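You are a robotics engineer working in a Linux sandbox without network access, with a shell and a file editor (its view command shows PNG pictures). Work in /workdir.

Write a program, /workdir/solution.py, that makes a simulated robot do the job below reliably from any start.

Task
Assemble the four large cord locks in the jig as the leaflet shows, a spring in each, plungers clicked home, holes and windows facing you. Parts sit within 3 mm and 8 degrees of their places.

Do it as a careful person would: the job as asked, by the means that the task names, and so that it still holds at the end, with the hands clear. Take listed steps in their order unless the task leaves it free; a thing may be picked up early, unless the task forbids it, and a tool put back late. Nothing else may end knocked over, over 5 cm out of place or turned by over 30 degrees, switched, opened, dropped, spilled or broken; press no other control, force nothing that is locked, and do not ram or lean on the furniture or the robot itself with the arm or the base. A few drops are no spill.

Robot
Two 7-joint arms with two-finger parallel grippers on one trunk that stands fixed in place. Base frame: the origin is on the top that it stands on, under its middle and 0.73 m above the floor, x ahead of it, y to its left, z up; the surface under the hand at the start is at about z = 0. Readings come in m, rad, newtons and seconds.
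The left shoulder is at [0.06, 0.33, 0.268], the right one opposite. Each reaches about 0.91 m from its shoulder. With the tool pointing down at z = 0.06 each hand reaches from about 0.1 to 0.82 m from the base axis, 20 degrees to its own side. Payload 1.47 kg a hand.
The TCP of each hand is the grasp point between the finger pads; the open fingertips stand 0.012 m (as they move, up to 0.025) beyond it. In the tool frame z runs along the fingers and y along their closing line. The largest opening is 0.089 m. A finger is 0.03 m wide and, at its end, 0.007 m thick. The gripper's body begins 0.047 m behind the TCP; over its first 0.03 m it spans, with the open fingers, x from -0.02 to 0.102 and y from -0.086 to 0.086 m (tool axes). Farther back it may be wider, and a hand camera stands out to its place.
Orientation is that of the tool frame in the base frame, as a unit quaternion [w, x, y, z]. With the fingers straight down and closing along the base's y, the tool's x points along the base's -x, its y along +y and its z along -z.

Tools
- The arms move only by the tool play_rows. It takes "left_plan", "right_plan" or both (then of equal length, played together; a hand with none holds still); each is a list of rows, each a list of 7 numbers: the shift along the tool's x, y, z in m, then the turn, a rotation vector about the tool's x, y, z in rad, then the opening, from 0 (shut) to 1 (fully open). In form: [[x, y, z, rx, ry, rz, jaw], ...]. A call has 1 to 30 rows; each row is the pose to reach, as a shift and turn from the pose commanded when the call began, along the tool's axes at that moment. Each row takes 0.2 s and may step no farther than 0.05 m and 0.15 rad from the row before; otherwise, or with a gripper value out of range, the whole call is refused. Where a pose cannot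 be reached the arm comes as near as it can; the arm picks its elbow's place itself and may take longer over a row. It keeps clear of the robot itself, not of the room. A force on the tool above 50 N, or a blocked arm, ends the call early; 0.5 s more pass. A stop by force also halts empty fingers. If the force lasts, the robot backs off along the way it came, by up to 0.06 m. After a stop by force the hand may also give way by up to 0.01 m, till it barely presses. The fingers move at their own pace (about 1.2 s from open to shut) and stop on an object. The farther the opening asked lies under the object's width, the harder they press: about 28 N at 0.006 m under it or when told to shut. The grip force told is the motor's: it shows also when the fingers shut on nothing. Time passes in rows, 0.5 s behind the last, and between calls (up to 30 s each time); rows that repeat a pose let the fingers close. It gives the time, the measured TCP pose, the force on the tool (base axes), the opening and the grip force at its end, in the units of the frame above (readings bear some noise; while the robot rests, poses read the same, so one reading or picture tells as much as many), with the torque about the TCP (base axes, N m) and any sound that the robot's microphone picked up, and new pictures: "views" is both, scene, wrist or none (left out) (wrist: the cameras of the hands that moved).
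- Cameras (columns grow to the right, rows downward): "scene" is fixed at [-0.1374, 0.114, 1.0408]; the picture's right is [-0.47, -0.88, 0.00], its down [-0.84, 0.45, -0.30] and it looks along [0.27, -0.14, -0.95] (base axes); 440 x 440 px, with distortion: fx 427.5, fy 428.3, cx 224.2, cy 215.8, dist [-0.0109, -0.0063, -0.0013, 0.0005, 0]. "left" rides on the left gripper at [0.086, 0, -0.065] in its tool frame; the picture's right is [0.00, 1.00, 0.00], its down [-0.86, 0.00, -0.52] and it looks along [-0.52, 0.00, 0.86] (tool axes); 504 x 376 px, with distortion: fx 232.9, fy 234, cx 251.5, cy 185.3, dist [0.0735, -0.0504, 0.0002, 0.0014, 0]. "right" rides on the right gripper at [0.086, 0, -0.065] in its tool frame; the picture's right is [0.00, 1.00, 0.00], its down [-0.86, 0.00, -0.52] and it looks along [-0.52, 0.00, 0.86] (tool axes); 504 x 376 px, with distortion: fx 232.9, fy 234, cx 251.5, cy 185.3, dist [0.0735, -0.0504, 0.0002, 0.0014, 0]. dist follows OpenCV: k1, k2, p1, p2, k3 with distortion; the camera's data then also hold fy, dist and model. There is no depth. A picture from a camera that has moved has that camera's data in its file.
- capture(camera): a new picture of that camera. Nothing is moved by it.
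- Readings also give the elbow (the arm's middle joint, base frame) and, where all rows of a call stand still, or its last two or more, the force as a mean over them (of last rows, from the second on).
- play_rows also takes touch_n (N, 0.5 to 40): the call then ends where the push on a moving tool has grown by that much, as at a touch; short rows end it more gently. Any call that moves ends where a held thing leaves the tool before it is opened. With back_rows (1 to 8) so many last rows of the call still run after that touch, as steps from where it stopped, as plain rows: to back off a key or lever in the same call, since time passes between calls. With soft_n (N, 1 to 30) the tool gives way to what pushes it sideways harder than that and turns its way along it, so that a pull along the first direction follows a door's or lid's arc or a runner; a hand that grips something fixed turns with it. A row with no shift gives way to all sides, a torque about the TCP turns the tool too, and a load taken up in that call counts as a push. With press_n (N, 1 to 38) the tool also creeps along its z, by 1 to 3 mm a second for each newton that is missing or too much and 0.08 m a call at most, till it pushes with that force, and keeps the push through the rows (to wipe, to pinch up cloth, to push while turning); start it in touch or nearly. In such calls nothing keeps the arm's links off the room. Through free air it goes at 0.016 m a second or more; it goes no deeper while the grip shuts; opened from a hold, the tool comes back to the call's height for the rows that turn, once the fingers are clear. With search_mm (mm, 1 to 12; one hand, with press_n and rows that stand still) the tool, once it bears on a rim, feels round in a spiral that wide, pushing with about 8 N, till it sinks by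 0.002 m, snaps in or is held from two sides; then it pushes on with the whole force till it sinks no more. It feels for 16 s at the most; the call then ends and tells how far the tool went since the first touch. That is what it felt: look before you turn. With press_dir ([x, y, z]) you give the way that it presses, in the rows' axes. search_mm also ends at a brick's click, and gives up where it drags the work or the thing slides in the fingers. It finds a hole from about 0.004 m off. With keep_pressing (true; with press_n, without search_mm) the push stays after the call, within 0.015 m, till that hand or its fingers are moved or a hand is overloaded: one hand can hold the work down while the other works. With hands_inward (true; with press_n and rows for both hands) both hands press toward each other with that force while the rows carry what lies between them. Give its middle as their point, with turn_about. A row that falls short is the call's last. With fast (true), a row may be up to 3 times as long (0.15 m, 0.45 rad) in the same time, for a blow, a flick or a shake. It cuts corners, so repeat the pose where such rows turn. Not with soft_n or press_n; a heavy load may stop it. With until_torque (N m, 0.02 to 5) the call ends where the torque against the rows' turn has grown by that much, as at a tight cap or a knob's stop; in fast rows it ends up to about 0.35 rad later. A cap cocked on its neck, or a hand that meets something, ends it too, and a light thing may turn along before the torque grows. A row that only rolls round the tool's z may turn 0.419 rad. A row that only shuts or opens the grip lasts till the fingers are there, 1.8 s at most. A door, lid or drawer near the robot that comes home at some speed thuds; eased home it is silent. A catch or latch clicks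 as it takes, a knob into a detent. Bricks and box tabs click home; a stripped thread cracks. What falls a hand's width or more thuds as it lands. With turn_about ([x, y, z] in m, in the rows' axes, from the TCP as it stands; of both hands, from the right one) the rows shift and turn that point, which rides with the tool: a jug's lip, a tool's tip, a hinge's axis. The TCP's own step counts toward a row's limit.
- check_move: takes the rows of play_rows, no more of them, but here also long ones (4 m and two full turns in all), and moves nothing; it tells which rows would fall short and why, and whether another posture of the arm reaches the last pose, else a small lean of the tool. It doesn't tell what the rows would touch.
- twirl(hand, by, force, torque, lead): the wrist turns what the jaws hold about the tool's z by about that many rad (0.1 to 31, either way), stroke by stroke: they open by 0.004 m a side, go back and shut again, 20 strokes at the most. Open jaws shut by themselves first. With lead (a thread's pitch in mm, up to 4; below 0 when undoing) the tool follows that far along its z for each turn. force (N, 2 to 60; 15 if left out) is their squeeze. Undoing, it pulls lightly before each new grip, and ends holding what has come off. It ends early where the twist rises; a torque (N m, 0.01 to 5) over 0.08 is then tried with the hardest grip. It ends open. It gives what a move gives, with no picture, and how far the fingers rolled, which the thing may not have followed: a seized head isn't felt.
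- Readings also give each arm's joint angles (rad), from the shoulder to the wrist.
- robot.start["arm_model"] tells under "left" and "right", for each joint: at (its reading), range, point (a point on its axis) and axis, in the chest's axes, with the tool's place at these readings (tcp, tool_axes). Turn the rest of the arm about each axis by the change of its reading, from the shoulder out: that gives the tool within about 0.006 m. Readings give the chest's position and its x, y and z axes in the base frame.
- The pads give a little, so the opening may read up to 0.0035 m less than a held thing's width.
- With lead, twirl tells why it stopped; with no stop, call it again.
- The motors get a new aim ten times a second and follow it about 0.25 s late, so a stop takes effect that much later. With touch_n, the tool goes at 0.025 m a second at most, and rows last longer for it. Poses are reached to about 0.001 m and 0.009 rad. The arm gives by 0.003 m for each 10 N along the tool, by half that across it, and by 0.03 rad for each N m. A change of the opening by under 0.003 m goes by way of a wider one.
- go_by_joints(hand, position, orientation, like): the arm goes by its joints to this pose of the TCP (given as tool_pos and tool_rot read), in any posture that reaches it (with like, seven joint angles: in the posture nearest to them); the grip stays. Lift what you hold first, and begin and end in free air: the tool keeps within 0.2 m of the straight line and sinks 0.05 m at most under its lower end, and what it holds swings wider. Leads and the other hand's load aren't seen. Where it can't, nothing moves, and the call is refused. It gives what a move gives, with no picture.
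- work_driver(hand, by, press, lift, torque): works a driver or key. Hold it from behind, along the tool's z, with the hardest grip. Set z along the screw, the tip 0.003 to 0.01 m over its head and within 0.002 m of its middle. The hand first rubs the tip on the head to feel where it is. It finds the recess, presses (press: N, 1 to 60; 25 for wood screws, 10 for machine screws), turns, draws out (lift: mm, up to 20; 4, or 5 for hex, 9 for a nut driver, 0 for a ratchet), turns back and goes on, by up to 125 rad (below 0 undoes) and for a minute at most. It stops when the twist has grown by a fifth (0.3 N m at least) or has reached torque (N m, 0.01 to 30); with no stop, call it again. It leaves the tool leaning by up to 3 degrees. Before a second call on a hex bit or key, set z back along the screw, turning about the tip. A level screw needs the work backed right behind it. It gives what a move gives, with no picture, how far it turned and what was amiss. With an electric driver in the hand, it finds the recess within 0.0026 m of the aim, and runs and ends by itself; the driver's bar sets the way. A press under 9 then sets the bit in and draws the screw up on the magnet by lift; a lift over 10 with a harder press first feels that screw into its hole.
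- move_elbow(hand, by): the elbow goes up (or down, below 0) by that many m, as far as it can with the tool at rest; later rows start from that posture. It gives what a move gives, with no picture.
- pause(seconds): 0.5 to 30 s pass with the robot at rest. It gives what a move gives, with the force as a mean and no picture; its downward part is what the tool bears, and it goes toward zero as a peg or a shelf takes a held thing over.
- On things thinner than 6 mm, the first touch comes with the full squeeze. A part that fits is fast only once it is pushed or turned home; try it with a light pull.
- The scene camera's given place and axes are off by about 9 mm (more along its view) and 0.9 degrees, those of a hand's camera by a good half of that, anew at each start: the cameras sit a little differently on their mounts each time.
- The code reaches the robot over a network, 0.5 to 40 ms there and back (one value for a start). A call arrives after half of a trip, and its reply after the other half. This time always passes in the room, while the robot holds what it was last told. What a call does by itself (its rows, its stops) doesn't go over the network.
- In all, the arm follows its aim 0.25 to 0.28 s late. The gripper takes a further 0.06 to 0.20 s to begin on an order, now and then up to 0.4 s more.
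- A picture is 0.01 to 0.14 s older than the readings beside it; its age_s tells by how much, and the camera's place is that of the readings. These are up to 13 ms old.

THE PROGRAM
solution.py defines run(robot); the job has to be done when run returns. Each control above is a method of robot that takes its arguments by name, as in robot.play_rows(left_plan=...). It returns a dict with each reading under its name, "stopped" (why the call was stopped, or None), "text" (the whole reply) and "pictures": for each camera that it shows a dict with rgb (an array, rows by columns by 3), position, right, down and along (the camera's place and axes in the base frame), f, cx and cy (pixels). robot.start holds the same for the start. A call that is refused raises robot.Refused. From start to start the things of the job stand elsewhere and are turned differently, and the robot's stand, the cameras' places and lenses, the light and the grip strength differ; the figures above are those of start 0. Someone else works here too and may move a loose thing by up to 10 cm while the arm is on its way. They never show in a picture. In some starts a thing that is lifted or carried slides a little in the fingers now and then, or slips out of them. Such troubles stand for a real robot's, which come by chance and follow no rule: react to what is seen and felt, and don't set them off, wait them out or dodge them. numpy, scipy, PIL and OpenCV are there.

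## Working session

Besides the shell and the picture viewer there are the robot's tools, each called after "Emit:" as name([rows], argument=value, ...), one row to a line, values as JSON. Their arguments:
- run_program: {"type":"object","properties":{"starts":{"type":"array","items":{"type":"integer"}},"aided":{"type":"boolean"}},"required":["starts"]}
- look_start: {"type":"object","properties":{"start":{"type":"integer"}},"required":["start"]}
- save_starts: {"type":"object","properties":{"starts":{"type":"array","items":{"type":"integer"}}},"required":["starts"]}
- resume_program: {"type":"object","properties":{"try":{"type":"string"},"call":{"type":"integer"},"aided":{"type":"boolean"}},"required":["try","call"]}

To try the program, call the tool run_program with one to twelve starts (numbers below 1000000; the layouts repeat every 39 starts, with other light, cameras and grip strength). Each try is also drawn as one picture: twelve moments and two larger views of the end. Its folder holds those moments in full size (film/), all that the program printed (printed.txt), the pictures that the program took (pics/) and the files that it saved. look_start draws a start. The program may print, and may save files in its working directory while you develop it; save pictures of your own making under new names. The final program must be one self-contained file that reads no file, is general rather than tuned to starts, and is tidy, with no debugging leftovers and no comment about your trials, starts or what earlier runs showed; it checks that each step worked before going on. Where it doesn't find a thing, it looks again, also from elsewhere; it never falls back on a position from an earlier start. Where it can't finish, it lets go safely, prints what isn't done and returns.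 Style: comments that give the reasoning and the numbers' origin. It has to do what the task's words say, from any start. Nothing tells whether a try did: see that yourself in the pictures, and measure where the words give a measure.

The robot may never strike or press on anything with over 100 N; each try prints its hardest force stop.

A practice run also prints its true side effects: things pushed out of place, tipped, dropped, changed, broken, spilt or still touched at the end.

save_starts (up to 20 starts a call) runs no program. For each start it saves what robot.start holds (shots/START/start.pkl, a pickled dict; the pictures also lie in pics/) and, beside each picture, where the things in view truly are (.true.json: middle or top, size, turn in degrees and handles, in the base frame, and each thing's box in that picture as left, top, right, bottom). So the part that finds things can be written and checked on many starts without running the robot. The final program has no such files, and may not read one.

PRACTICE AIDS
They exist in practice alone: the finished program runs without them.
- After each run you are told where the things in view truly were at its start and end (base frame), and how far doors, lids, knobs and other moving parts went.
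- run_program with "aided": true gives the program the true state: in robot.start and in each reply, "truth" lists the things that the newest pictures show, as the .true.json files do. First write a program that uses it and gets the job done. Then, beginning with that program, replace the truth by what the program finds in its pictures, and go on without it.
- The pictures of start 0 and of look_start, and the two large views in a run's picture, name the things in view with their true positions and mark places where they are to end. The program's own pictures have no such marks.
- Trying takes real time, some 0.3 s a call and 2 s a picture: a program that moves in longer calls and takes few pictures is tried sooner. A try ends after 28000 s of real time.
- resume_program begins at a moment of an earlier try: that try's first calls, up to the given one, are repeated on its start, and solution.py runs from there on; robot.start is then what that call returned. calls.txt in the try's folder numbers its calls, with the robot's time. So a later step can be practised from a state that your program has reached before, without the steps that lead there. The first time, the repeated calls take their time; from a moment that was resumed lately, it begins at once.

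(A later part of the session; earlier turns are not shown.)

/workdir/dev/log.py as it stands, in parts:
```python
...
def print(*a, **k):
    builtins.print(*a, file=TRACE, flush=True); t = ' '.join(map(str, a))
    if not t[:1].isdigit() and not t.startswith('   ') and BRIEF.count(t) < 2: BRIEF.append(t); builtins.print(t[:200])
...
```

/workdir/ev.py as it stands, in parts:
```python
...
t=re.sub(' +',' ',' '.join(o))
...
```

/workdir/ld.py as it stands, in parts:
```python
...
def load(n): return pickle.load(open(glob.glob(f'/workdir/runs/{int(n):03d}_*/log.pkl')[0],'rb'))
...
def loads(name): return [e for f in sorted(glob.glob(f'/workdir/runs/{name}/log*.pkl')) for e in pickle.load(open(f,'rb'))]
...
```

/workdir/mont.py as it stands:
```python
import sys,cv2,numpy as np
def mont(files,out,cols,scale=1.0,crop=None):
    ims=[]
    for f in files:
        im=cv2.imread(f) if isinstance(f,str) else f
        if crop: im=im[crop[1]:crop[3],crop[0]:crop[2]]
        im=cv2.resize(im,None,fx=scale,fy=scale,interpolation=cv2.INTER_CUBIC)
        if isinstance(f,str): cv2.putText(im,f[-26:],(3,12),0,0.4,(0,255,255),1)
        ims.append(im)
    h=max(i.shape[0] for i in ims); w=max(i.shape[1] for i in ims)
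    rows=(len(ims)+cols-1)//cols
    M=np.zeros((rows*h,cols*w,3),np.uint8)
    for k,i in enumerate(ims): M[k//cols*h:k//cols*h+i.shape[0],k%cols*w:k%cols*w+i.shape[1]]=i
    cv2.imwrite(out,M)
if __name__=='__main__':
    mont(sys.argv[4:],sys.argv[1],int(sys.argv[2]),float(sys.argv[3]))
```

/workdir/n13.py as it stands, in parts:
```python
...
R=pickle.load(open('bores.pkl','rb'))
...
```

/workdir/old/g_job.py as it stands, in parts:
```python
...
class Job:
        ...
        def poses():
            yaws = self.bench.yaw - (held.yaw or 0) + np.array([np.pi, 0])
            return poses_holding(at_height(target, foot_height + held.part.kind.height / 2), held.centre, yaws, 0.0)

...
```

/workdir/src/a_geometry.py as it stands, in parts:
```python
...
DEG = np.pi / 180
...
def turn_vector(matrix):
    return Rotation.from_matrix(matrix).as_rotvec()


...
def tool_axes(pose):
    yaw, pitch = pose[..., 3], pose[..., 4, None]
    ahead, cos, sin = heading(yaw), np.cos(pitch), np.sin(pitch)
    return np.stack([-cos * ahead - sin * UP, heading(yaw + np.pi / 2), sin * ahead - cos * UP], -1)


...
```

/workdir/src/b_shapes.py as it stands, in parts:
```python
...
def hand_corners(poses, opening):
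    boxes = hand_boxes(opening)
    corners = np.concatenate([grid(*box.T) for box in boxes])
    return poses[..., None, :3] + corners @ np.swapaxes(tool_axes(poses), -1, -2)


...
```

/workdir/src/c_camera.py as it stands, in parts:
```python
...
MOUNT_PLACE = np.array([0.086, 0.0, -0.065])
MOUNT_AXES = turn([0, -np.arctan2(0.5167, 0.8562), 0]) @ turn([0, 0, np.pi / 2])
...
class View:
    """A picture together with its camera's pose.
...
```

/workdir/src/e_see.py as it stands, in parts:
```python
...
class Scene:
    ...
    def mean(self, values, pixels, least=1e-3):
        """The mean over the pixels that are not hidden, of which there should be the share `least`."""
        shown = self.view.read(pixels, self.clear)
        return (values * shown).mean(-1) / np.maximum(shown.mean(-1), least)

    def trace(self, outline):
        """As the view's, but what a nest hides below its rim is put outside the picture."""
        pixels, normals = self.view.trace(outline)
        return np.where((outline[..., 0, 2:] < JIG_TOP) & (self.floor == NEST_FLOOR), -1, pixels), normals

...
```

```bash
cd /workdir; cat > /tmp/q.py <<'E'
import sys; sys.path.insert(0,'/workdir')
from ld import *
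import re
for run in sorted(p.split('/')[-2] for p in glob.glob('runs/03[01]*/') if glob.glob(p+'log*.pkl')):
    T={}
    for l in open(f'runs/{run}/trace.txt'):
        m=re.match(r'(\d+) \[.*? t\d+ ([lr]) \d+ \[([^]]*)\]',l)
        if m: T[int(m[1])]=np.array(m[3].split(),float)/1000
    L=pickle.load(open(f'runs/{run}/log_00.pkl','rb')); B=[];Bt=[]
    for e in L:
        if e['n'] in T and e['cam']==L[0]['cam']:
            v=View(e['pic']); b=v.tool_place-T[e['n']]; B.append(b); Bt.append(b@v.tool_axes)
    B=np.array(B)*1000;Bt=np.array(Bt)*1000
    print(run,'base',B.mean(0).round(1),B.std(0).round(1),'tool',Bt.mean(0).round(1),Bt.std(0).round(1),'mount',(L[-1]['mount']*[1000,1000,1000,57,57,57]).round(1))
E
python /tmp/q.py
```

```text
030_start142 base [-1.  -0.1  0.1] [0.2 0.2 0.2] tool [ 0.  -0.3  0. ] [0.8 0.6 0.3] mount [ 4.8 -1.   2.1  0.2 -0.2  0.4]
030_start144 base [-1.  -0.2  0.1] [0.2 0.2 0.2] tool [-0.1  0.2 -0.1] [0.8 0.7 0.3] mount [-5.5  1.4  1.9 -0.3  0.2  0. ]
030_start145 base [ 0.5 -0.6  0. ] [0.3 0.2 0.2] tool [ 0.4  0.2 -0.1] [0.4 0.6 0.2] mount [ 1.6  0.9 -7.4 -0.1 -0.4 -0.2]
030_start146 base [ 1.2 -0.2  0.1] [0.2 0.2 0.2] tool [ 0.7 -0.1 -0.3] [0.6 0.7 0.3] mount [-2.3  4.4 -1.2 -0.4  0.1 -0. ]
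030_start147 base [ 0.8 -0.7  0.1] [0.2 0.2 0.1] tool [ 0.5  0.3 -0.1] [0.6 0.7 0.2] mount [-3.8  2.6 -9.9 -0.2  0.3  0.1]
030_start148 base [-0.8  0.4  0.1] [0.2 0.2 0.2] tool [-0.1 -0.1  0. ] [0.7 0.6 0.3] mount [ 4.  -0.9 -0.6  0.4 -0.3 -0.3]
030_start149 base [ 1.1 -0.   0. ] [0.2 0.2 0.2] tool [ 0.6 -0.1 -0.2] [0.6 0.6 0.2] mount [-1.1 -2.3 -1.  -0.3 -0.2  0.5]
030_start150 base [-0.4  1.1  0.2] [0.2 0.2 0.2] tool [-0.1 -0.6 -0.1] [0.7 0.7 0.3] mount [-1.9 -3.   6.4 -0.   0.1  0.2]
030_start151 base [0.8 0.2 0.1] [0.2 0.2 0.2] tool [ 0.5 -0.2 -0.1] [0.5 0.4 0.3] mount [-6.3  0.8  1.7 -0.8  0.1  0.2]
030_start152 base [ 0.  -0.6 -0. ] [0.3 0.2 0.2] tool [0.1 0.1 0.1] [0.4 0.5 0.3] mount [-0.   2.3  0.5  0.3 -0.2 -0.1]
030_start153 base [-0.9  0.7  0.2] [0.2 0.2 0.2] tool [-0.2 -0.3 -0.2] [0.7 0.9 0.3] mount [-3.  -6.5  0.7 -0.5 -0.1  0.1]
030_start177 base [-0.5  0.5 -0.1] [0.2 0.2 0.2] tool [ 0.1 -0.3  0.1] [0.5 0.5 0.2] mount [ 3.3 -0.1  4.5 -0.4 -0.4  0. ]
031_start154 base [1.1 0.2 0.2] [0.2 0.2 0.2] tool [ 0.8 -0.1 -0.3] [0.5 0.6 0.2] mount [ 0.9  1.2 -1.2 -0.7 -0.2 -0.2]
031_start155 base [ 1.   0.4 -0. ] [0.3 0.2 0.2] tool [ 0.8  0.1 -0.1] [0.6 0.6 0.3] mount [ 5.7 -1.8  2.8 -0.2  0.1  1. ]
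031_start159 base [ 0.4 -0.8  0. ] [0.3 0.2 0.2] tool [-0.   0.2  0. ] [0.6 0.7 0.3] mount [ 6.3 -0.7  5.5 -0.4 -0.4  0.4]
031_start162 base [-0.5  1.   0.2] [0.2 0.2 0.2] tool [-0.3 -0.3 -0.1] [0.7 0.8 0.3] mount [ 6.9  1.   3.1 -0.1  0.3  0.3]
031_start171 base [0.3 1.3 0.1] [0.2 0.2 0.2] tool [ 0.5 -0.4 -0.2] [0.7 0.8 0.3] mount [ 2.9  2.4  1.9 -0.  -0.1 -0. ]
031_start172 base [-0.1  0.3 -3.6] [2.3 2.  1.1] tool [-2.1 -0.1  4.2] [0.8 0.7 0.3] mount [ -0.1   5.8 -16.7   0.8  -0.    0.4]
031_start174 base [0.9 0.4 0. ] [0.2 0.2 0.2] tool [ 0.6 -0.2 -0.1] [0.6 0.6 0.2] mount [ 0.9 -2.5 16.8 -0.4 -0.3 -0. ]
031_start179 base [-0.4  1.1  0.1] [0.2 0.2 0.2] tool [ 0.2 -0.7 -0.1] [0.8 0.6 0.3] mount [ 0.2 -1.6 -8.4 -0.4 -0.2 -0.1]
031_start181 base [1.3 0.  0.2] [0.2 0.3 0.2] tool [ 0.6 -0.  -0.3] [0.8 0.8 0.2] mount [ 2.7  4.3  8.3 -0.7 -0.1  0.1]
031_start182 base [-1.   0.5  0.2] [0.2 0.2 0.2] tool [-0.2 -0.3 -0.1] [0.8 0.7 0.3] mount [-3.7  1.1 10.7 -0.3 -0.4 -0.5]
031_start220 base [ 0.1 -1.1  0.2] [0.2 0.2 0.2] tool [ 0.2  0.4 -0.3] [0.7 0.6 0.4] mount [ 2.5  1.3 -4.3 -0.2 -0.2 -0.3]
```

View /workdir/runs/031_start182/film.png

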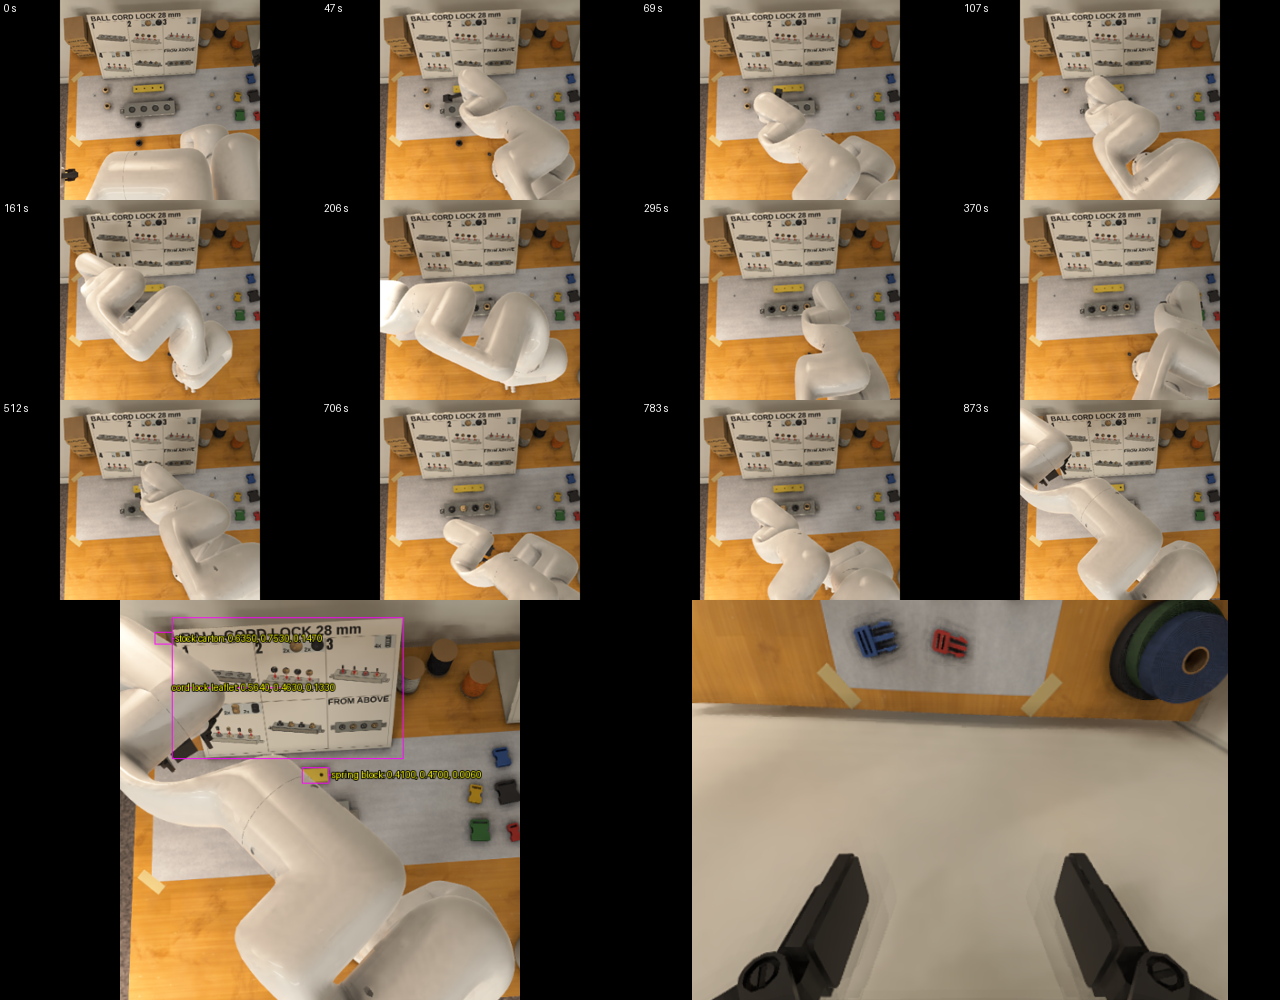

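Emit:
save_starts(starts=[2000,2001,2002,2003,2004,2005,2006,2007,2008,2009,2010,2011,2012,2013,2014,2015,2016,2017,2018,172])

```text
shots/2000: start.pkl, pics/000_scene.true.json, pics/000_right.true.json, pics/000_left.true.json
shots/2001: start.pkl, pics/000_scene.true.json, pics/000_right.true.json, pics/000_left.true.json
shots/2002: start.pkl, pics/000_scene.true.json, pics/000_right.true.json, pics/000_left.true.json
shots/2003: start.pkl, pics/000_scene.true.json, pics/000_right.true.json, pics/000_left.true.json
shots/2004: start.pkl, pics/000_scene.true.json, pics/000_right.true.json, pics/000_left.true.json
shots/2005: start.pkl, pics/000_scene.true.json, pics/000_right.true.json, pics/000_left.true.json
shots/2006: start.pkl, pics/000_scene.true.json, pics/000_right.true.json, pics/000_left.true.json
shots/2007: start.pkl, pics/000_scene.true.json, pics/000_right.true.json, pics/000_left.true.json
shots/2008: start.pkl, pics/000_scene.true.json, pics/000_right.true.json, pics/000_left.true.json
shots/2009: start.pkl, pics/000_scene.true.json, pics/000_right.true.json, pics/000_left.true.json
shots/2010: start.pkl, pics/000_scene.true.json, pics/000_right.true.json, pics/000_left.true.json
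shots/2011: start.pkl, pics/000_scene.true.json, pics/000_right.true.json, pics/000_left.true.json
shots/2012: start.pkl, pics/000_scene.true.json, pics/000_right.true.json, pics/000_left.true.json
shots/2013: start.pkl, pics/000_scene.true.json, pics/000_right.true.json, pics/000_left.true.json
shots/2014: start.pkl, pics/000_scene.true.json, pics/000_right.true.json, pics/000_left.true.json
shots/2015: start.pkl, pics/000_scene.true.json, pics/000_right.true.json, pics/000_left.true.json
shots/2016: start.pkl, pics/000_scene.true.json, pics/000_right.true.json, pics/000_left.true.json
shots/2017: start.pkl, pics/000_scene.true.json, pics/000_right.true.json, pics/000_left.true.json
shots/2018: start.pkl, pics/000_scene.true.json, pics/000_right.true.json, pics/000_left.true.json
shots/172: start.pkl, pics/000_scene.true.json, pics/000_right.true.json, pics/000_left.true.json
```

```bash
cd /workdir; cat > /tmp/q.py <<'E'
import sys; sys.path.insert(0,'/workdir')
from ld import *
B=[]
for f in sorted(glob.glob('shots/*/start.pkl')):
    s=pickle.load(open(f,'rb'))
    for side in ('left','right'):
        v=View(s['pictures'][side]); b=(v.tool_place-s[side+'_tool_pos'])*1000
        ax=Rotation.from_quat(np.roll(s[f"{side}_tool_rot"], -1)).as_matrix()
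        B.append([*b,np.linalg.norm(turn_vector(ax.T@v.tool_axes))/DEG,ax[2,2]])
        if abs(b[2])>0.5 or np.hypot(*b[:2])>1.9 or B[-1][3]>0.5: print(f,side,b.round(1),(b@v.tool_axes).round(1),round(B[-1][3],2))
B=np.array(B); print(len(B),np.percentile(B,[0,5,50,95,100],axis=0).round(2))
J=pickle.load(open('jigs.pkl','rb')); print(sorted({(round(c[0],2),round(c[1],2),round(y/DEG/5)*5) for c,y in [j[:2] for j in J]},key=lambda t:t[1]))
E
python /tmp/q.py; ls runs/031_start182/film | head -20; grep " r [0-9]* \[" runs/031_start182/trace.txt | tail -3 | cut -c1-200; cat src/d_zcal.py
```

```text
shots/15/start.pkl right [ 0.5  0.3 -0.5] [-0.5  0.3  0.6] 0.15
shots/172/start.pkl left [ 3.5 -0.6 -3.9] [-3.5 -0.6  3.9] 0.14
shots/2003/start.pkl left [ 0.7 -0.3 -2.4] [-0.7 -0.3  2.4] 0.14
shots/2006/start.pkl left [-1.9  0.9 -0.8] [1.9 0.9 0.8] 0.06
shots/2007/start.pkl left [ 0.7 -0.   0.6] [-0.7 -0.  -0.6] 0.11
shots/2008/start.pkl right [-4.4 -0.3 -1.9] [ 4.4 -0.3  1.9] 0.07
shots/2013/start.pkl right [-1.  -0.4 -1.1] [ 1.  -0.4  1.1] 0.08
shots/2016/start.pkl right [-1.   1.1 -0.7] [1.  1.1 0.7] 0.07
shots/25/start.pkl left [0.3 0.9 0.6] [-0.3  0.9 -0.6] 0.09
shots/31/start.pkl right [-3.7  0.5 -1.7] [3.7 0.5 1.7] 0.11
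shots/35/start.pkl right [ 0.4 -1.1 -0.7] [-0.4 -1.1  0.7] 0.07
shots/36/start.pkl right [-3.1  0.9 -1.7] [3.1 0.9 1.7] 0.04
shots/37/start.pkl right [-1.4 -0.9 -0.5] [ 1.4 -0.9  0.5] 0.08
shots/73/start.pkl left [-1.1 -0.8  0.7] [ 1.1 -0.8 -0.7] 0.11
160 [[-4.38 -1.43 -3.89  0.02 -1.  ]
 [-1.36 -1.03 -0.67  0.04 -1.  ]
 [-0.38  0.2  -0.04  0.08 -1.  ]
 [ 0.76  1.16  0.34  0.16 -1.  ]
 [ 3.48  1.55  0.65  0.18 -1.  ]]
[(np.float64(0.44), np.float64(-0.45), -135), (np.float64(0.27), np.float64(0.06), 0), (np.float64(0.28), np.float64(0.07), 0), (np.float64(0.26), np.float64(0.07), 0), (np.float64(0.27), np.float64(0.07), 0), (np.float64(0.25), np.float64(0.08), 0), (np.float64(0.24), np.float64(0.08), 0), (np.float64(0.27), np.float64(0.09), 0), (np.float64(0.3), np.float64(0.11), 0), (np.float64(0.33), np.float64(0.12), 0), (np.float64(0.32), np.float64(0.12), 0), (np.float64(0.3), np.float64(0.12), 0), (np.float64(0.32), np.float64(0.13), 0), (np.float64(0.33), np.float64(0.13), 0), (np.float64(0.31), np.float64(0.2), 0), (np.float64(0.31), np.float64(0.22), 0), (np.float64(0.27), np.float64(0.33), 0), (np.float64(0.32), np.float64(0.35), 0), (np.float64(0.31), np.float64(0.36), 0), (np.float64(0.31), np.float64(0.37), 0), (np.float64(0.34), np.float64(0.37), 0), (np.float64(0.26), np.float64(0.38), 0), (np.float64(0.32), np.float64(0.39), 0), (np.float64(0.32), np.float64(0.41), 0), (np.float64(0.27), np.float64(0.41), 0), (np.float64(0.31), np.float64(0.41), 0), (np.float64(0.29), np.float64(0.41), 0), (np.float64(0.31), np.float64(0.42), 0), (np.float64(0.21), np.float64(0.45), 0), (np.float64(0.31), np.float64(0.46), 0)]
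00_0s.png
01_47s.png
02_69s.png
03_107s.png
04_161s.png
05_206s.png
06_295s.png
07_370s.png
08_512s.png
09_706s.png
10_783s.png
11_873s.png
2 [6+4.6] do/attempt/locate_jig/park/move_high t8 r 30 [ 373.3 -602.5  324. ] [-87.6   6.1] o 0.0887 g 0.1 F [0.3, 0.8, 0.0] {'stopped': 'stopped in row 28 (right hand): the force on the tool passed i


# ---------------------------------------------------------------- calibrating a hand camera

# Edges of a finger that stand out against the bench, measured in calibrated pictures: from, to (in mm:
# x as the tool's, y out from the pad's face, z from the fingertip), strokes, widest opening at which it shows.
FINGER_EDGES = [((15.9, 2.7, -2.7), (15.9, 6.4, -2.7), 4, 1), ((15.9, 7.2, -4.2), (15.9, 7.2, -12.7), 8, 1),
                ((8.4, 13.9, -15.4), (8.4, 13.9, -27), 10, 0.05), ((8.4, 9.7, -13.9), (8.4, 13.2, -13.9), 3, 0.03),
                ((-14.5, -0.4, -35), (-14.5, -0.4, -5), 14, 1), ((-11, -0.4, -1.85), (11, -0.4, -1.85), 10, 1)]


def finger_outline(opening):
    one = np.concatenate([line(a, b, count) for a, b, count, widest in FINGER_EDGES if opening < widest]) * MM
    one += [0, opening / 2, fingertip(opening)]
    return np.concatenate([one, one * [1, -1, 1]])


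def jig_outline():
    """The top edges of the jig, its nests and the block, in the jig's frame."""
    corners = np.array([[0.5, 0.5, 1], [-0.5, 0.5, 1], [-0.5, -0.5, 1], [0.5, -0.5, 1]])
    nests = [arc(at_height(place, JIG_TOP), *NEST_RADIUS * np.eye(3)[:2], 24) for place in nest_places(np.zeros(3), 0.0)]
    return np.concatenate([polygon(corners * JIG_SIZE, 24), *nests,
                           polygon(corners * BLOCK_SIZE, 16) + [BLOCK_BEHIND_JIG, 0, 0]])


MOUNT_SPREAD = np.array([4 * MM, 4 * MM, 6 * MM, 0.4 * DEG, 0.4 * DEG, 0.4 * DEG])  # from the description


def finger_traces(views, mount):
    for view in views:
        view.set_mount(mount)
    return [(view, *view.trace(view.from_tool(finger_outline(view.opening)))) for view in views]


def calibrate(views):
    """The camera's mounting error, from where the fingers show. It is exact near the fingers."""
    shifts = grid(np.arange(-12, 12.1, 1), np.arange(-12, 12.1, 1), np.arange(-20, 20.1, 2)) * MM
    scores = 0
    for view in views:
        view.set_mount(np.zeros(6))
        outline = view.from_tool(finger_outline(view.opening))[::2]
        scores += view.support(*view.trace(outline - (shifts @ view.axes.T)[:, None, None]), 1.4).mean(1)
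    mount = fit_outlines(lambda x: finger_traces(views, x), np.r_[shifts[np.argmax(scores)], 0, 0, 0],
                         MOUNT_SPREAD * [1, 1, 1, 0.01, 0.01, 0.01], (3, 2, 1.5))
    finger_traces(views, mount)
    return mount


def fit_jig(views, mount, centre, yaw):
    """The camera's mounting error and the jig's centre and yaw, together, from views all round it."""
    # A scene camera that looks flatly over the bench puts the jig 0.05 m off with an error of one degree.
    _, centre, yaw = max((fit_nests(view, centre, yaw, 0.1) for view in views), key=lambda fit: fit[0])
    outline = jig_outline()

    def trace(x):
        placed = outline @ turn(x[8] * UP).T + [x[6], x[7], 0]
        return finger_traces(views, x[:6]) + [(view, *view.trace(placed)) for view in views]

    x = fit_outlines(trace, np.r_[mount, centre[:2], yaw], np.r_[MOUNT_SPREAD, 0.01, 0.01, 3 * DEG], (6, 5, 4, 3, 2, 2, 1.5))
    trace(x)
    return x[:6], np.r_[x[6:8], 0], x[8]
```

```bash
cd /workdir; cat > /tmp/q.py <<'E'
import sys; sys.path.insert(0,'/workdir')
from ld import *
import re
for run in ('031_start220','031_start171','031_start172'):
    T={}
    for l in open(f'runs/{run}/trace.txt'):
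        m=re.match(r'(\d+) \[.*? t(\d+) ([lr]) \d+ \[([^]]*)\]',l)
        if m: T[int(m[1])]=(int(m[2]),np.array(m[4].split(),float)/1000)
    L=[e for e in loads(run) if e['n'] in T and e['cam']=='left']; V=[View(e['pic']) for e in L]
    Y=np.array([v.tool_place-T[e['n']][1] for v,e in zip(V,L)])*1000; R=np.array([v.tool_axes for v in V]); P=np.array([v.tool_place for v in V]); t=np.array([T[e['n']][0] for e in L])
    A=np.concatenate([np.broadcast_to(np.eye(3),R.shape),R],2); x=np.linalg.lstsq(A.reshape(-1,6),Y.ravel(),rcond=None)[0]; res=Y-A@x
    print(run,x.round(2),'res',res.std(0).round(2),'lag1',[round(np.corrcoef(res[1:,k],res[:-1,k])[0,1],2) for k in range(3)])
    print(np.array([r.mean(0) for r in np.array_split(res,6)]).round(2).T)
print(L[0]['pic']['position'],L[0]['pic']['right'],L[0]['pic']['along'])
# side wall from the pictures of the right camera
for f in sorted(glob.glob('shots/*/start.pkl')):
    s=pickle.load(open(f,'rb')); 
    if int(f.split('/')[1])<39: print(f.split('/')[1],np.round(s['right_tool_pos'],2).tolist(),end='; ')
E
python /tmp/q.py; ls runs/031_start182/pics | head -8; ls runs/031_start182/pics | grep right
```

```text
031_start220 [ 0.03 -1.16  0.45  0.27 -0.04  0.23] res [0.14 0.14 0.16] lag1 [np.float64(-0.05), np.float64(-0.02), np.float64(0.12)]
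[[ 0.01 -0.01 -0.01  0.   -0.    0.01]
 [ 0.03 -0.04 -0.01  0.05 -0.01 -0.01]
 [-0.02  0.03 -0.    0.03 -0.04  0.  ]]
031_start171 [ 0.25  1.17  0.59  0.28 -0.07  0.42] res [0.14 0.16 0.18] lag1 [np.float64(0.03), np.float64(0.17), np.float64(-0.01)]
[[ 0.05 -0.05 -0.01 -0.03  0.02  0.02]
 [ 0.04  0.03 -0.03 -0.04 -0.02  0.01]
 [-0.02 -0.03 -0.06  0.01  0.05  0.04]]
031_start172 [ 1.14 -0.28  0.42 -2.44 -0.07  4.74] res [0.15 0.15 0.16] lag1 [np.float64(-0.02), np.float64(0.04), np.float64(0.18)]
[[ 0.01  0.01 -0.02  0.03 -0.05  0.02]
 [ 0.02  0.04 -0.01 -0.03 -0.04  0.01]
 [ 0.02 -0.03  0.04 -0.04  0.02 -0.01]]
[0.2557 0.0141 0.1744] [-1.     -0.      0.0012] [-0.0011  0.5199 -0.8543]
0 [0.39, -0.03, 0.28]; 1 [0.46, 0.06, 0.27]; 10 [0.46, -0.05, 0.27]; 11 [0.46, -0.02, 0.33]; 12 [0.46, -0.01, 0.33]; 13 [0.46, 0.02, 0.27]; 14 [0.39, 0.06, 0.29]; 15 [0.54, 0.02, 0.25]; 16 [0.46, 0.01, 0.25]; 17 [0.46, 0.08, 0.28]; 18 [0.46, 0.03, 0.33]; 19 [0.46, -0.0, 0.28]; 2 [0.39, 0.05, 0.34]; 20 [0.46, 0.0, 0.29]; 21 [0.46, 0.06, 0.27]; 22 [0.36, -0.52, 0.32]; 23 [0.46, 0.03, 0.32]; 24 [0.46, 0.08, 0.24]; 25 [0.52, 0.02, 0.26]; 26 [0.46, 0.08, 0.29]; 27 [0.39, 0.05, 0.31]; 28 [0.46, 0.01, 0.25]; 29 [0.46, 0.04, 0.34]; 3 [0.46, 0.02, 0.34]; 30 [0.39, 0.04, 0.31]; 31 [0.46, 0.03, 0.35]; 32 [0.39, 0.04, 0.31]; 33 [0.39, 0.04, 0.29]; 34 [0.38, -0.08, 0.31]; 35 [0.46, 0.01, 0.34]; 36 [0.46, -0.01, 0.29]; 37 [0.54, -0.07, 0.27]; 38 [0.39, 0.06, 0.34]; 4 [0.46, 0.03, 0.33]; 5 [0.46, 0.01, 0.3]; 6 [0.51, 0.01, 0.26]; 7 [0.46, 0.01, 0.27]; 8 [0.39, 0.05, 0.28]; 9 [0.46, 0.04, 0.26]; 000_left.json
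000_left.png
000_right.json
000_right.png
000_scene.json
000_scene.png
006_left.json
006_left.png
000_right.json
000_right.png
```

```bash
cd /workdir; cat > /tmp/q.py <<'E'
import sys; sys.path.insert(0,'/workdir')
from ld import *
pose=np.r_[0.3733,-0.6025,0.324,-87.6*DEG,6.1*DEG]; R=tool_axes(pose); cam=pose[:3]+R@MOUNT_PLACE; A=R@MOUNT_AXES
for px,py in ((0,103),(260,114),(470,122)):
    ray=A@np.r_[(px*0.94-251.5)/233,(py*0.94-185.3)/234,1]; print(cam+ray*(-cam[2]/ray[2]))
print(hand_corners(pose,0.0888)[:,1].min())
import json
for f in glob.glob('shots/22/pics/*.true.json'):
    print([(t['name'],t['centre']) for t in json.load(open(f)) if 'lock ' not in t['name']] if isinstance(json.load(open(f)),list) else json.load(open(f)).keys())
E
python /tmp/q.py; python ev.py 031_start154 | tail -n +14 | cut -c1-420 | head -40
```

```text
[-0.0251 -0.6392  0.    ]
[ 0.3632 -0.6393  0.    ]
[ 0.6917 -0.638   0.    ]
-0.6506902675044185
dict_keys(['time_s', 'things'])
dict_keys(['time_s', 'things'])
dict_keys(['time_s', 'things'])
 sl c NO*3 sl c stsp(282.3,-50.7)b-0.1T X c NO sl*3 X sl X*8 sl U U X*9 sl sl U U X*32 sl sl X*14 sl X*8 sl X*16 sl*3 U U X*13 sl X U U X*4 sl X*5 sl X*4 sl X*8 sl X*8 sl X*9 sl X sl X sl X*4 sl sl X*3 sl X*3 sl X*8 sl X*6 sl X*12 P c NO P c NO c NO X*3 P X*4 P sr*6 X*4 sr X sr X sr X*4 P X c c blpl(167.8,-78.6)b10.0 c bepl(194.1,110.6)b7.5 X*15 P c bepl(263.8,-263.7)b8.0 P c c blpl(405.8,44.6)b9.0 c c blpl(405.8,45.
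 c blpl(405.8,44.7)b7.3 X c c blpl(405.8,44.6)b7.8 X c blpl(406.1,45.1)b8.9 X X c c blpl(405.6,44.7)b7.1 X*13 blpl(405.6,44.8)b5.7 1107:GRIP(l404,44,37,120,0 o 0.0139 g 11.0) 'snap' 1115:DO(l266,144,63,-167,0)
 c bepl(192.7,109.6)b10.6 c bepl(192.,110.6)b6.6 c bepl(193.4,111.7)b8.0 X*10 c bepl(193.5,111.4)b8.2 X*12 c bepl(192.9,112.)b10.4 X*12 c c bepl(193.4,110.7)b5.0 bepl(193.5,110.5)b6.1 1183:GRIP(l191,110,36,-133,-0 o 0.014 g 10.8) 'snap' 1191:DO(l265,95,64,-168,0)
 c blpl(168.9,-80.8)b11.6 c blpl(167.9,-78.2)b12.1 c blpl(169.1,-79.3)b8.4 X*9 c c blpl(169.6,-79.6)b7.8 X*9 c blpl(168.1,-80.4)b10.3 X*9 c blpl(167.8,-79.3)b6.1 blpl(168.9,-79.)b9.8 1252:GRIP(l168,-80,36,110,-0 o 0.0141 g 11.1) 'snap' 1260:DO(l264,44,63,-168,0)
 X*9 P c bepl(263.8,-264.)b8.0 P X*19 bepl(264.6,-265.3)b7.7 1308:GRIP(r269,-266,39,176,7 o 0.0143 g 11.2) 1313:DOWN(r292,-210,40,166,7)
 P X*9 c bepl(286.4,-209.4)b11.2 P X*19 bepl(288.3,-208.9)b8.6 1356:GRIP(r288,-209,37,171,0 o 0.0147 g 11.1) 1362:DOWN(r287,-209,38,171,0)
 P X*9 c bepl(285.6,-209.6)b11.5 P P X*19 bepl(287.1,-208.8)b8.9 1405:GRIP(r287,-210,38,170,0 o 0.0143 g 11.1) 1410:DOWN(r289,-211,40,170,0)
 P X*9 c bepl(287.3,-210.4)b11.6 P P X*18 bepl(288.7,-209.3)b9.9 1452:GRIP(r291,-210,37,168,0 o 0.0142 g 11.0) 1458:DOWN(r289,-211,38,178,0)
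 P X*9 c bepl(285.7,-210.8)b11.4 P P X c c bepl(289.2,-210.7)b7.6 X*35 P P bepl(287.2,-210.1)b9.6 1529:GRIP(r288,-210,37,177,0 o 0.0141 g 10.3) 1530:Setback: the beige plunger slipped out of the fingers.
 P sl*5 X sl sl X sl X X sl X sl X sl X*16 P P c c NO P c 1599:Setback: the left arm was stopped on its way.
 X*3 c NO c NO c bepl(380.1,107.)b-2.7T c c NO X X P sr*5 P X*3 c c bepl(291.3,-226.4)b4.2T X*13 bepl(291.,-223.9)b-0.6T 1663:GRIP(l288,-226,28,-90,7 o 0.0144 g 11.2) 1669:DOWN(l286,-210,28,-100,7)
 c bepl(288.5,-210.4)b4.2T X*12 bepl(288.8,-208.1)b4.5T 1694:GRIP(l288,-207,28,-110,7 o 0.0145 g 12.5) 1700:DOWN(l288,-207,28,-120,7)
 c bepl(288.1,-208.7)b6.8T X*15 bepl(289.4,-207.4)b5.7T 1728:GRIP(l289,-208,28,-120,7 o 0.0144 g 11.7) 1734:DOWN(l286,-210,29,-120,7)
 c bepl(289.,-207.8)b3.9T X*13 bepl(285.8,-209.4)b2.6T 1760:GRIP(l286,-209,29,-120,7 o 0.0143 g 11.6) 1766:DOWN(l287,-208,30,-110,7)
 c bepl(285.,-210.2)b10.9T X*13 bepl(286.9,-207.9)b6.1T 1792:GRIP(l287,-209,29,-120,7 o 0.0146 g 11.6) 1798:DOWN(l287,-209,29,-110,7)
 1799:Setback: the beige plunger will not stand up.
 c bepl(287.,-211.5)b12.7T X*15 bepl(288.8,-209.2)b7.0T 1826:GRIP(l287,-210,27,-120,7 o 0.0142 g 12.0) 1832:DOWN(l287,-209,27,-120,7)
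 c bepl(291.1,-205.6)b5.8T X*15 bepl(288.7,-208.8)b6.2T 1860:GRIP(l286,-208,27,-120,7 o 0.014 g 11.8) 1866:DOWN(l288,-207,27,-120,7)
 c bepl(290.,-205.7)b5.3T X*15 bepl(288.5,-207.2)b6.3T 1894:GRIP(l288,-207,27,-120,7 o 0.0143 g 11.9) 1900:DOWN(l287,-207,27,-120,7)
 c bepl(289.3,-205.6)b4.5T X*13 bepl(287.8,-207.2)b5.9T 1926:GRIP(l285,-208,27,-120,7 o 0.0141 g 11.3) 1932:DOWN(l286,-209,28,-110,7)
 c bepl(286.7,-210.4)b12.9T X*15 bepl(288.8,-208.3)b6.9T 1960:GRIP(l286,-208,27,-120,7 o 0.0138 g 11.7) 1966:DOWN(l287,-206,27,-120,7)
 1967:Setback: the beige plunger will not stand up.
 c bepl(289.1,-205.1)b5.8T X*13 bepl(287.4,-206.4)b5.5T 1992:GRIP(l286,-208,28,-120,7 o 0.0139 g 11.9) 1998:DOWN(l286,-209,29,-110,7)
 c bepl(286.6,-210.2)b12.1T X*15 bepl(288.1,-208.4)b6.8T 2026:GRIP(l286,-209,28,-120,7 o 0.0143 g 11.7) 2032:DOWN(l286,-208,28,-110,7)
 c bepl(286.8,-208.6)b12.8T X*14 bepl(287.7,-206.4)b5.1T 2059:GRIP(l285,-206,27,-110,7 o 0.014 g 11.7) 2065:DOWN(l286,-209,27,-100,7)
 c bepl(288.8,-209.1)b9.9T X*14 bepl(288.7,-207.2)b6.6T 2092:GRIP(l289,-209,27,-110,7 o 0.0144 g 11.9) 2098:DOWN(l288,-210,28,-110,7)
 c bepl(287.2,-212.)b13.5T X*15 bepl(289.2,-210.)b7.4T 2126:GRIP(l288,-210,28,-120,7 o 0.0141 g 12.0) 2132:DOWN(l288,-209,28,-130,7)
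 2133:Setback: the beige plunger will not stand up.
 c bepl(288.,-210.7)b9.1T X*12 bepl(288.9,-208.9)b6.8T 2157:GRIP(l288,-210,27,-130,7 o 0.0139 g 11.2) X 2164:DOWN(l286,-210,27,-110,7)
 c bepl(286.4,-210.8)b13.1T X*13 bepl(287.5,-208.7)b7.0T 2190:GRIP(l288,-209,27,-110,7 o 0.0138 g 11.5) 2196:DOWN(l287,-208,27,-110,7)
 c bepl(286.1,-210.2)b12.5T X*12 bepl(287.4,-207.4)b5.9T 2221:GRIP(l287,-207,29,-110,7 o 0.0141 g 12.1) 2227:DOWN(l286,-207,29,-100,7)
 c bepl(288.8,-209.8)b9.2T X*12 bepl(288.5,-207.4)b5.9T 2252:GRIP(l287,-207,28,-110,7 o 0.0143 g 11.8) 2258:DOWN(l287,-208,27,-110,7)
 c bepl(287.6,-210.7)b13.4T X*13 bepl(288.4,-208.3)b6.4T 2284:GRIP(l287,-208,27,-110,7 o 0.0139 g 11.5) 2285:Setback: the beige plunger slipped out of the fingers.
```

```bash
cd /workdir; python ev.py 031_start154 | head -14 | cut -c1-500; grep REFUSED runs/031_start154/trace.txt | sed -E 's/^([0-9]+) \[[^]]*\] [^ ]* /\1 /; s/[0-9.]+ (m|rad)/N/g' | awk '{n=$1; $1=""; k=$0; if(!(k in f)){f[k]=n}; c[k]++} END{for(k in c) print c[k], f[k], substr(k,1,170)}' | sort -rn | head; grep -n "X\|REFUSED" runs/031_start154/trace.txt | head -3 | cut -c1-250
```

```text
P c blsh(119.3,64.3)b11.0 X*8 c blsh(118.1,65.1)b8.8 X*20 U U sl*3 U U sl U U sl*3 X*7 sl X*12 sl U U X sl X sl X sl X*15 sl X*11 sl X sl U U X X sl X X sl sl X X blsh(119.7,66.)b8.1 190:GRIP(l121,66,31,147,7 o 0.027 g 10.3) 196:DOWN(l147,89,31,136,7)
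 c blsh(144.7,91.8)b11.5 c blsh(145.6,92.7)b11.0 blsh(145.8,90.7)b6.6 208:GRIP(l144,90,32,140,0 o 0.027 g 10.6) 214:DO(l264,144,50,-180,0)
 c blsh(266.4,144.8)b10.4 c besh(214.9,152.4)b5.7 c besh(215.4,151.1)b5.7 X*4 c besh(215.6,151.1)b9.1 X c besh(215.8,151.)b11.7 242:GRIP(l213,150,32,-179,0 o 0.0278 g 13.0) 248:DO(l263,94,50,172,0)
 c besh(266.9,93.4)b4.1T c besh(264.9,97.4)b5.0 c besh(264.7,94.3)b8.3 X c besh(265.2,93.6)b9.0 c blsh(315.6,360.8)b9.2 c c blsh(314.4,363.3)b9.7 c blsh(314.2,362.4)b10.1 blsh(315.7,362.4)b8.4 277:GRIP(l313,361,32,158,0 o 0.0269 g 11.0) 283:DO(l264,45,50,-179,-0)
 c blsh(266.9,45.5)b12.5 c besh(299.7,241.3)b3.9 besh(301.3,241.5)b7.6 295:GRIP(l299,240,32,-127,0 o 0.0273 g 10.9) 301:DO(l264,-6,50,-178,0)
 X X c besh(268.,-6.6)b4.9 c besh(266.6,-6.5)b4.6 X X c besh(266.8,-7.)b4.5 X*7 c besh(266.,-7.1)b5.4 c stsp(301.6,34.)b1.2T c stsp(300.3,33.6)b1.8 NO 336:Setback: the steel spring is not where it was.
 c stsp(233.4,-2.3)b4.6 X*13 sl*3 X sl U U X sl*4 U U sl X 401:GRIP(l214,-2,29,-180,-20 o 0.0066 g 6.7) 407:DOWN(l168,47,29,-170,-20)
 c stsp(187.,49.5)b5.3 c stsp(186.3,50.1)b6.9 stsp(186.2,49.8)b6.5 419:GRIP(l183,50,32,90,0 o 0.0069 g 5.8) 424:DO(l264,145,74,-180,0)
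 X*3 U X*7 U U X*4 454:The spring in shell 1 leans; rocking the shell.
 c blsh(266.5,144.8)b11.5 blsh(266.6,144.7)b11.6 462:GRIP(l265,144,49,150,0 o 0.0267 g 10.1) 476:DO(l264,146,50,150,0)
 c blsh(266.4,145.9)b10.9 c stsp(229.3,225.)b4.5 c stsp(228.8,224.9)b6.1 stsp(228.5,225.4)b5.8 494:GRIP(l229,223,32,120,6 o 0.0068 g 5.6) 499:DO(l268,95,74,-180,6)
 c stsp(340.7,-140.2)b5.8 X X c stsp(340.8,-140.6)b7.7 stsp(340.7,-140.4)b6.4 516:GRIP(l340,-141,31,150,-0 o 0.0069 g 24.6) 521:DO(l266,45,73,-180,0)
 X X c NO X*3 c NO c NO X c c NO P P sr P X*10 c NO P X*3 c c NO sr P c bepl(192.9,109.5)b11.0 c blpl(168.1,-80.3)b10.1 c blpl(405.4,45.2)b6.3 c c blpl(405.6,44.8)b3.9 c NO X X c bepl(266.1,-267.5)b8.8 c c NO c c NO sl X X sl X U U X sl c stsp(299.,34.9)b1.8 c stsp(298.2,29.7)b1.0 NO 636:Setback: the steel spring is not where it was.
 sl c NO*3 sl c stsp(282.3,-50.7)b-0.1T X c NO sl*3 X sl X*8 sl U U X*9 sl sl U U X*32 sl sl X*14 sl X*8 sl X*16 sl*3 U U X*13 sl X U U X*4 sl X*5 sl X*4 sl X*8 sl X*8 sl X*9 sl X sl X sl X*4 sl sl X*3 sl X*3 sl X*8 sl X*6 sl X*12 P c NO P c NO c NO X*3 P X*4 P sr*6 X*4 sr X sr X sr X*4 P X c c blpl(167.8,-78.6)b10.0 c bepl(194.1,110.6)b7.5 X*15 P c bepl(263.8,-263.7)b8.0 P c c blpl(405.8,44.6)b9.0 c c blpl(405.8,45.1)b6.9 c stsp(300.6,34.7)b2.6 c stsp(296.8,36.2)b-1.2 stsp(300.9,33.8)b1.1 1059:
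59 910  left REFUSED ['(row 5: the arm is stretched; short by N and N; another posture of the arm reaches the last pose']
44 88  left REFUSED ['(row 6: the arm is stretched; short by N and N; another posture of the arm reaches the last pose']
26 1675  left REFUSED ['(row 8: the arm is stretched; short by N and N; another posture of the arm reaches the last pose']
20 131  left REFUSED ['(row 15: joint 6, 7 at its end (1 is at the shoulder); short by N and N; another posture of the ']
17 441  left REFUSED ['(row 3: joint 6, 7 at its end (1 is at the shoulder); short by N and N; another posture of the a']
17 1680  left REFUSED ['(row 5: the arm is stretched; short by N and N; another posture of the arm reaches the last pose)']
16 443  left REFUSED ['(row 4: joint 6, 7 at its end (1 is at the shoulder); short by N and N; another posture of the a']
14 260  left REFUSED ['(row 18: joint 6, 7 at its end (1 is at the shoulder); short by N and N; another posture of the ']
13 313  left REFUSED ['(row 19: joint 6, 7 at its end (1 is at the shoulder); short by N and N; another posture of the ']
13 154  left REFUSED ['(row 4: the arm is stretched; short by N and N; another posture of the arm reaches the last pose']
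20:15 [79+1.0] do/attempt/take_turn/fetch/find/study/go_close/can_follow left REFUSED ['(row 20: joint 1 at its end (1 is at the shoulder); short by 0.01 m and 0.035 rad; another posture of the arm ']
21:16 [81+1.1] do/attempt/take_turn/fetch/find/study/go_close/can_follow left REFUSED ['(row 15: joint 1 at its end (1 is at the shoulder); short by 0.001 m and 0.14 rad; another posture of the arm ']
22:17 [82+0.4] do/attempt/take_turn/fetch/find/study/go_close/can_follow left REFUSED ['(row 16: joint 1 at its end (1 is at the shoulder); short by 0.003 m and 0.157 rad; another posture of the arm']
```

View /workdir/runs/031_start154/film.png

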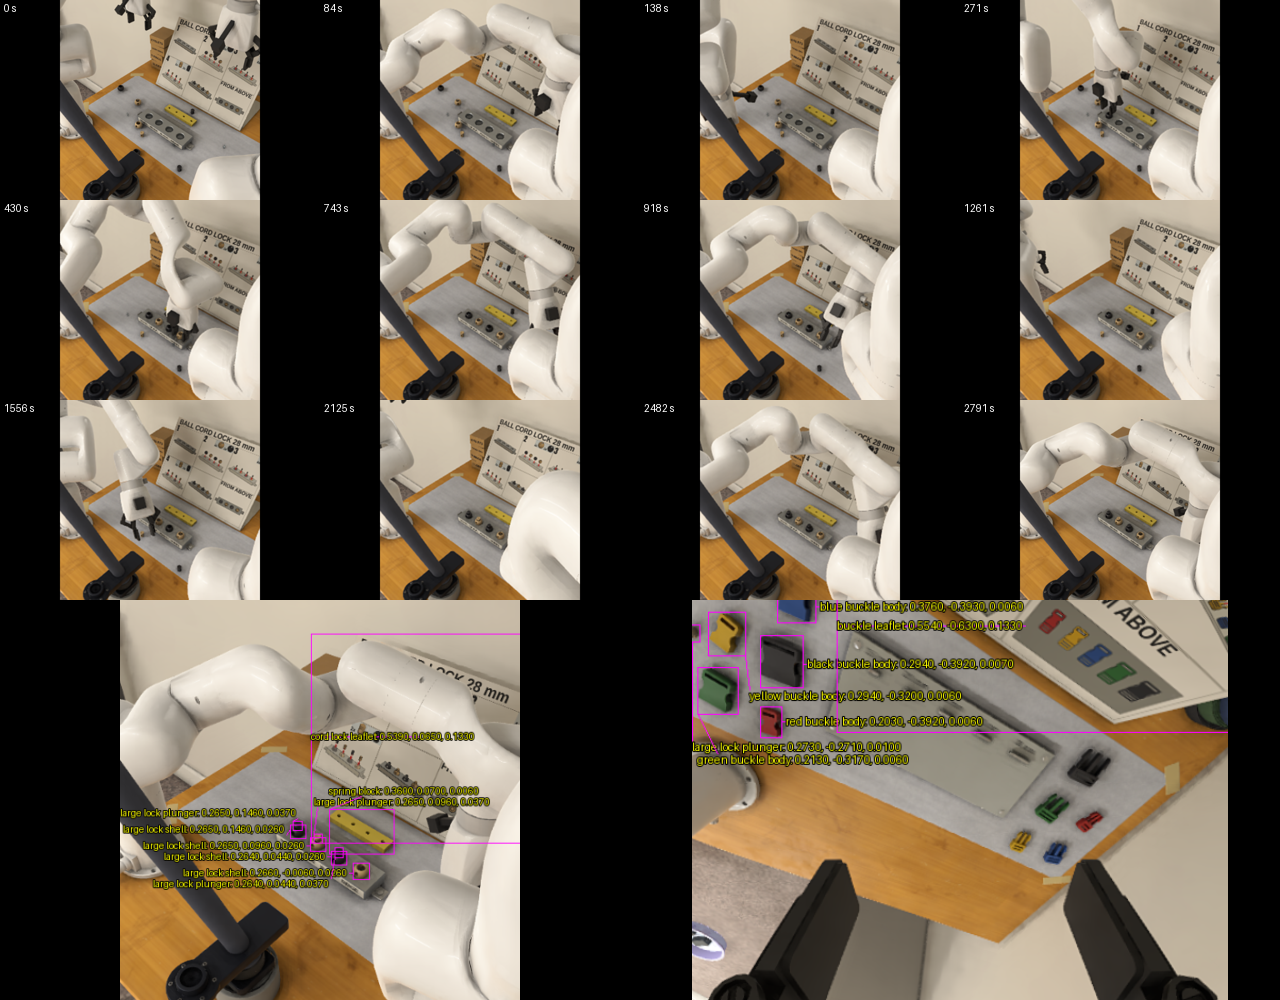

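```bash
cd /workdir; cat > /tmp/q.py <<'E'
import sys; sys.path.insert(0,'/workdir')
from ld import *
np.set_printoptions(precision=2)
for f in sorted(glob.glob('shots/*/start.pkl'),key=lambda f:int(f.split('/')[1])%39):
    s=pickle.load(open(f,'rb')); n=int(f.split('/')[1])
    for side in ('left','right'):
        q=np.array(s[side+'_joint angles'])
        if abs(q[4])>1.2 or q[5]<0.5 or q[3]<0 or n%39==37: print(n,n%39,side,q,s[side+'_tool_pos'],s[side+'_elbow'])
print(s['arm_model']['left']['range'])
P=pickle.load(open('runs/031_start154/poses.pkl','rb'))
for p in [p for p in P if p[0]=='left'][:400:20]: print((p[1][:3]*1000).round(),(p[1][3:]/DEG).round(),np.array(p[2]),np.array(p[3]))
E
python /tmp/q.py
```

```text
115 37 left [ 0.95 -0.49 -0.73  2.27 -0.33  1.27 -2.75] [0.4317, 0.2951, 0.2668] [0.0293, 0.434, 0.5455]
115 37 right [ 0.66 -0.19  0.03  1.93  0.01  1.4  -2.46] [0.387, -0.0608, 0.3365] [0.0558, -0.3331, 0.565]
37 37 left [ 1.41 -0.76 -0.83  2.23 -0.54  1.49 -2.35] [0.3969, 0.238, 0.2976] [0.0689, 0.5101, 0.5051]
37 37 right [-0.04  0.3   0.63  1.59 -0.18  1.31 -2.53] [0.5448, -0.0712, 0.2738] [0.1873, -0.3065, 0.5351]
[[-3.05433, 3.05433], [-2.02458, 2.05949], [-3.05433, 3.05433], [-0.05236, 3.15905], [-3.05433, 3.05433], [-1.65806, 3.10669], [-3.05433, 3.05433]]
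[384. 178. 174.] [-153.   -0.] [-0.27 -0.4   0.67  2.51  0.3   0.96  0.67] [-0.01  0.28  0.55]
[ 22. 164. 140.] [-193.    0.] [-0.5   0.5   2.54  2.71  2.79 -0.89 -1.03] [0.17 0.35 0.54]
[122. 111.  58.] [-223.   38.] [ 0.35  0.84  0.93  2.11  2.79 -1.14 -2.34] [0.27 0.21 0.44]
[263.  94.  62.] [-188.    0.] [-0.03  0.42  1.09  2.31  2.56 -0.71 -1.8 ] [0.2  0.29 0.53]
[233.  45.  67.] [-180.   -0.] [ 0.45  0.36  0.71  2.19  2.78 -0.71 -1.73] [0.17 0.24 0.53]
[226. -35.  79.] [-100.    0.] [ 0.76  0.51  0.52  1.89  2.81 -0.83 -0.3 ] [0.18 0.19 0.5 ]
[157.  49.  60.] [-180.   38.] [-0.02  1.01  1.17  2.05  2.75 -0.99 -1.78] [0.32 0.29 0.4 ]
[196.  44. 109.] [-210.   28.] [ 0.23  0.82  1.07  1.87  2.75 -1.24 -2.19] [0.27 0.23 0.45]
[194.  95.  58.] [-180.  -12.] [ 0.58  0.12  0.81  2.55  2.56 -0.55 -1.25] [0.1  0.26 0.56]
[378.  30.  54.] [-150.   -0.] [ 0.14  0.81  0.93  1.78  2.36 -0.97 -1.22] [0.28 0.26 0.45]
[348.  62.  71.] [-120.   38.] [-0.55  1.06  1.27  1.98  2.68 -0.79 -1.26] [0.31 0.42 0.4 ]
[427. 542. 330.] [-90.  -0.] [-1.25  0.6   1.27  1.33  2.57 -1.6  -1.63] [0.16 0.48 0.5 ]
[323. 115.  84.] [-180.   25.] [-0.08  0.77  0.86  1.82  2.84 -1.14 -2.24] [0.29 0.31 0.45]
[280.  -6.  83.] [-180.    6.] [ 0.42  0.6   0.71  1.83  2.78 -0.92 -1.86] [0.23 0.21 0.48]
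[178.  83.  58.] [-116.   38.] [-0.82  0.74  1.46  2.63  2.89 -0.33 -1.23] [0.23 0.44 0.48]
[237.  83.  86.] [-155.   38.] [-0.41  0.96  1.24  2.09  2.81 -0.96 -1.71] [0.31 0.38 0.43]
[265.  46.  80.] [-168.    0.] [ 0.49  0.35  0.55  2.11  2.88 -0.74 -1.72] [0.17 0.24 0.53]
[360. 629. 328.] [-120.    0.] [-1.53  0.67  1.38  1.34  2.49 -1.64 -2.36] [0.12 0.52 0.49]
[ 270. -236.   59.] [-120.   38.] [ 0.46  1.18  1.04  1.26  2.67 -0.73 -0.89] [0.29 0.16 0.36]
[ 270. -237.   60.] [-120.   38.] [ 0.44  1.21  1.1   1.26  2.59 -0.75 -0.85] [0.3  0.17 0.35]
```

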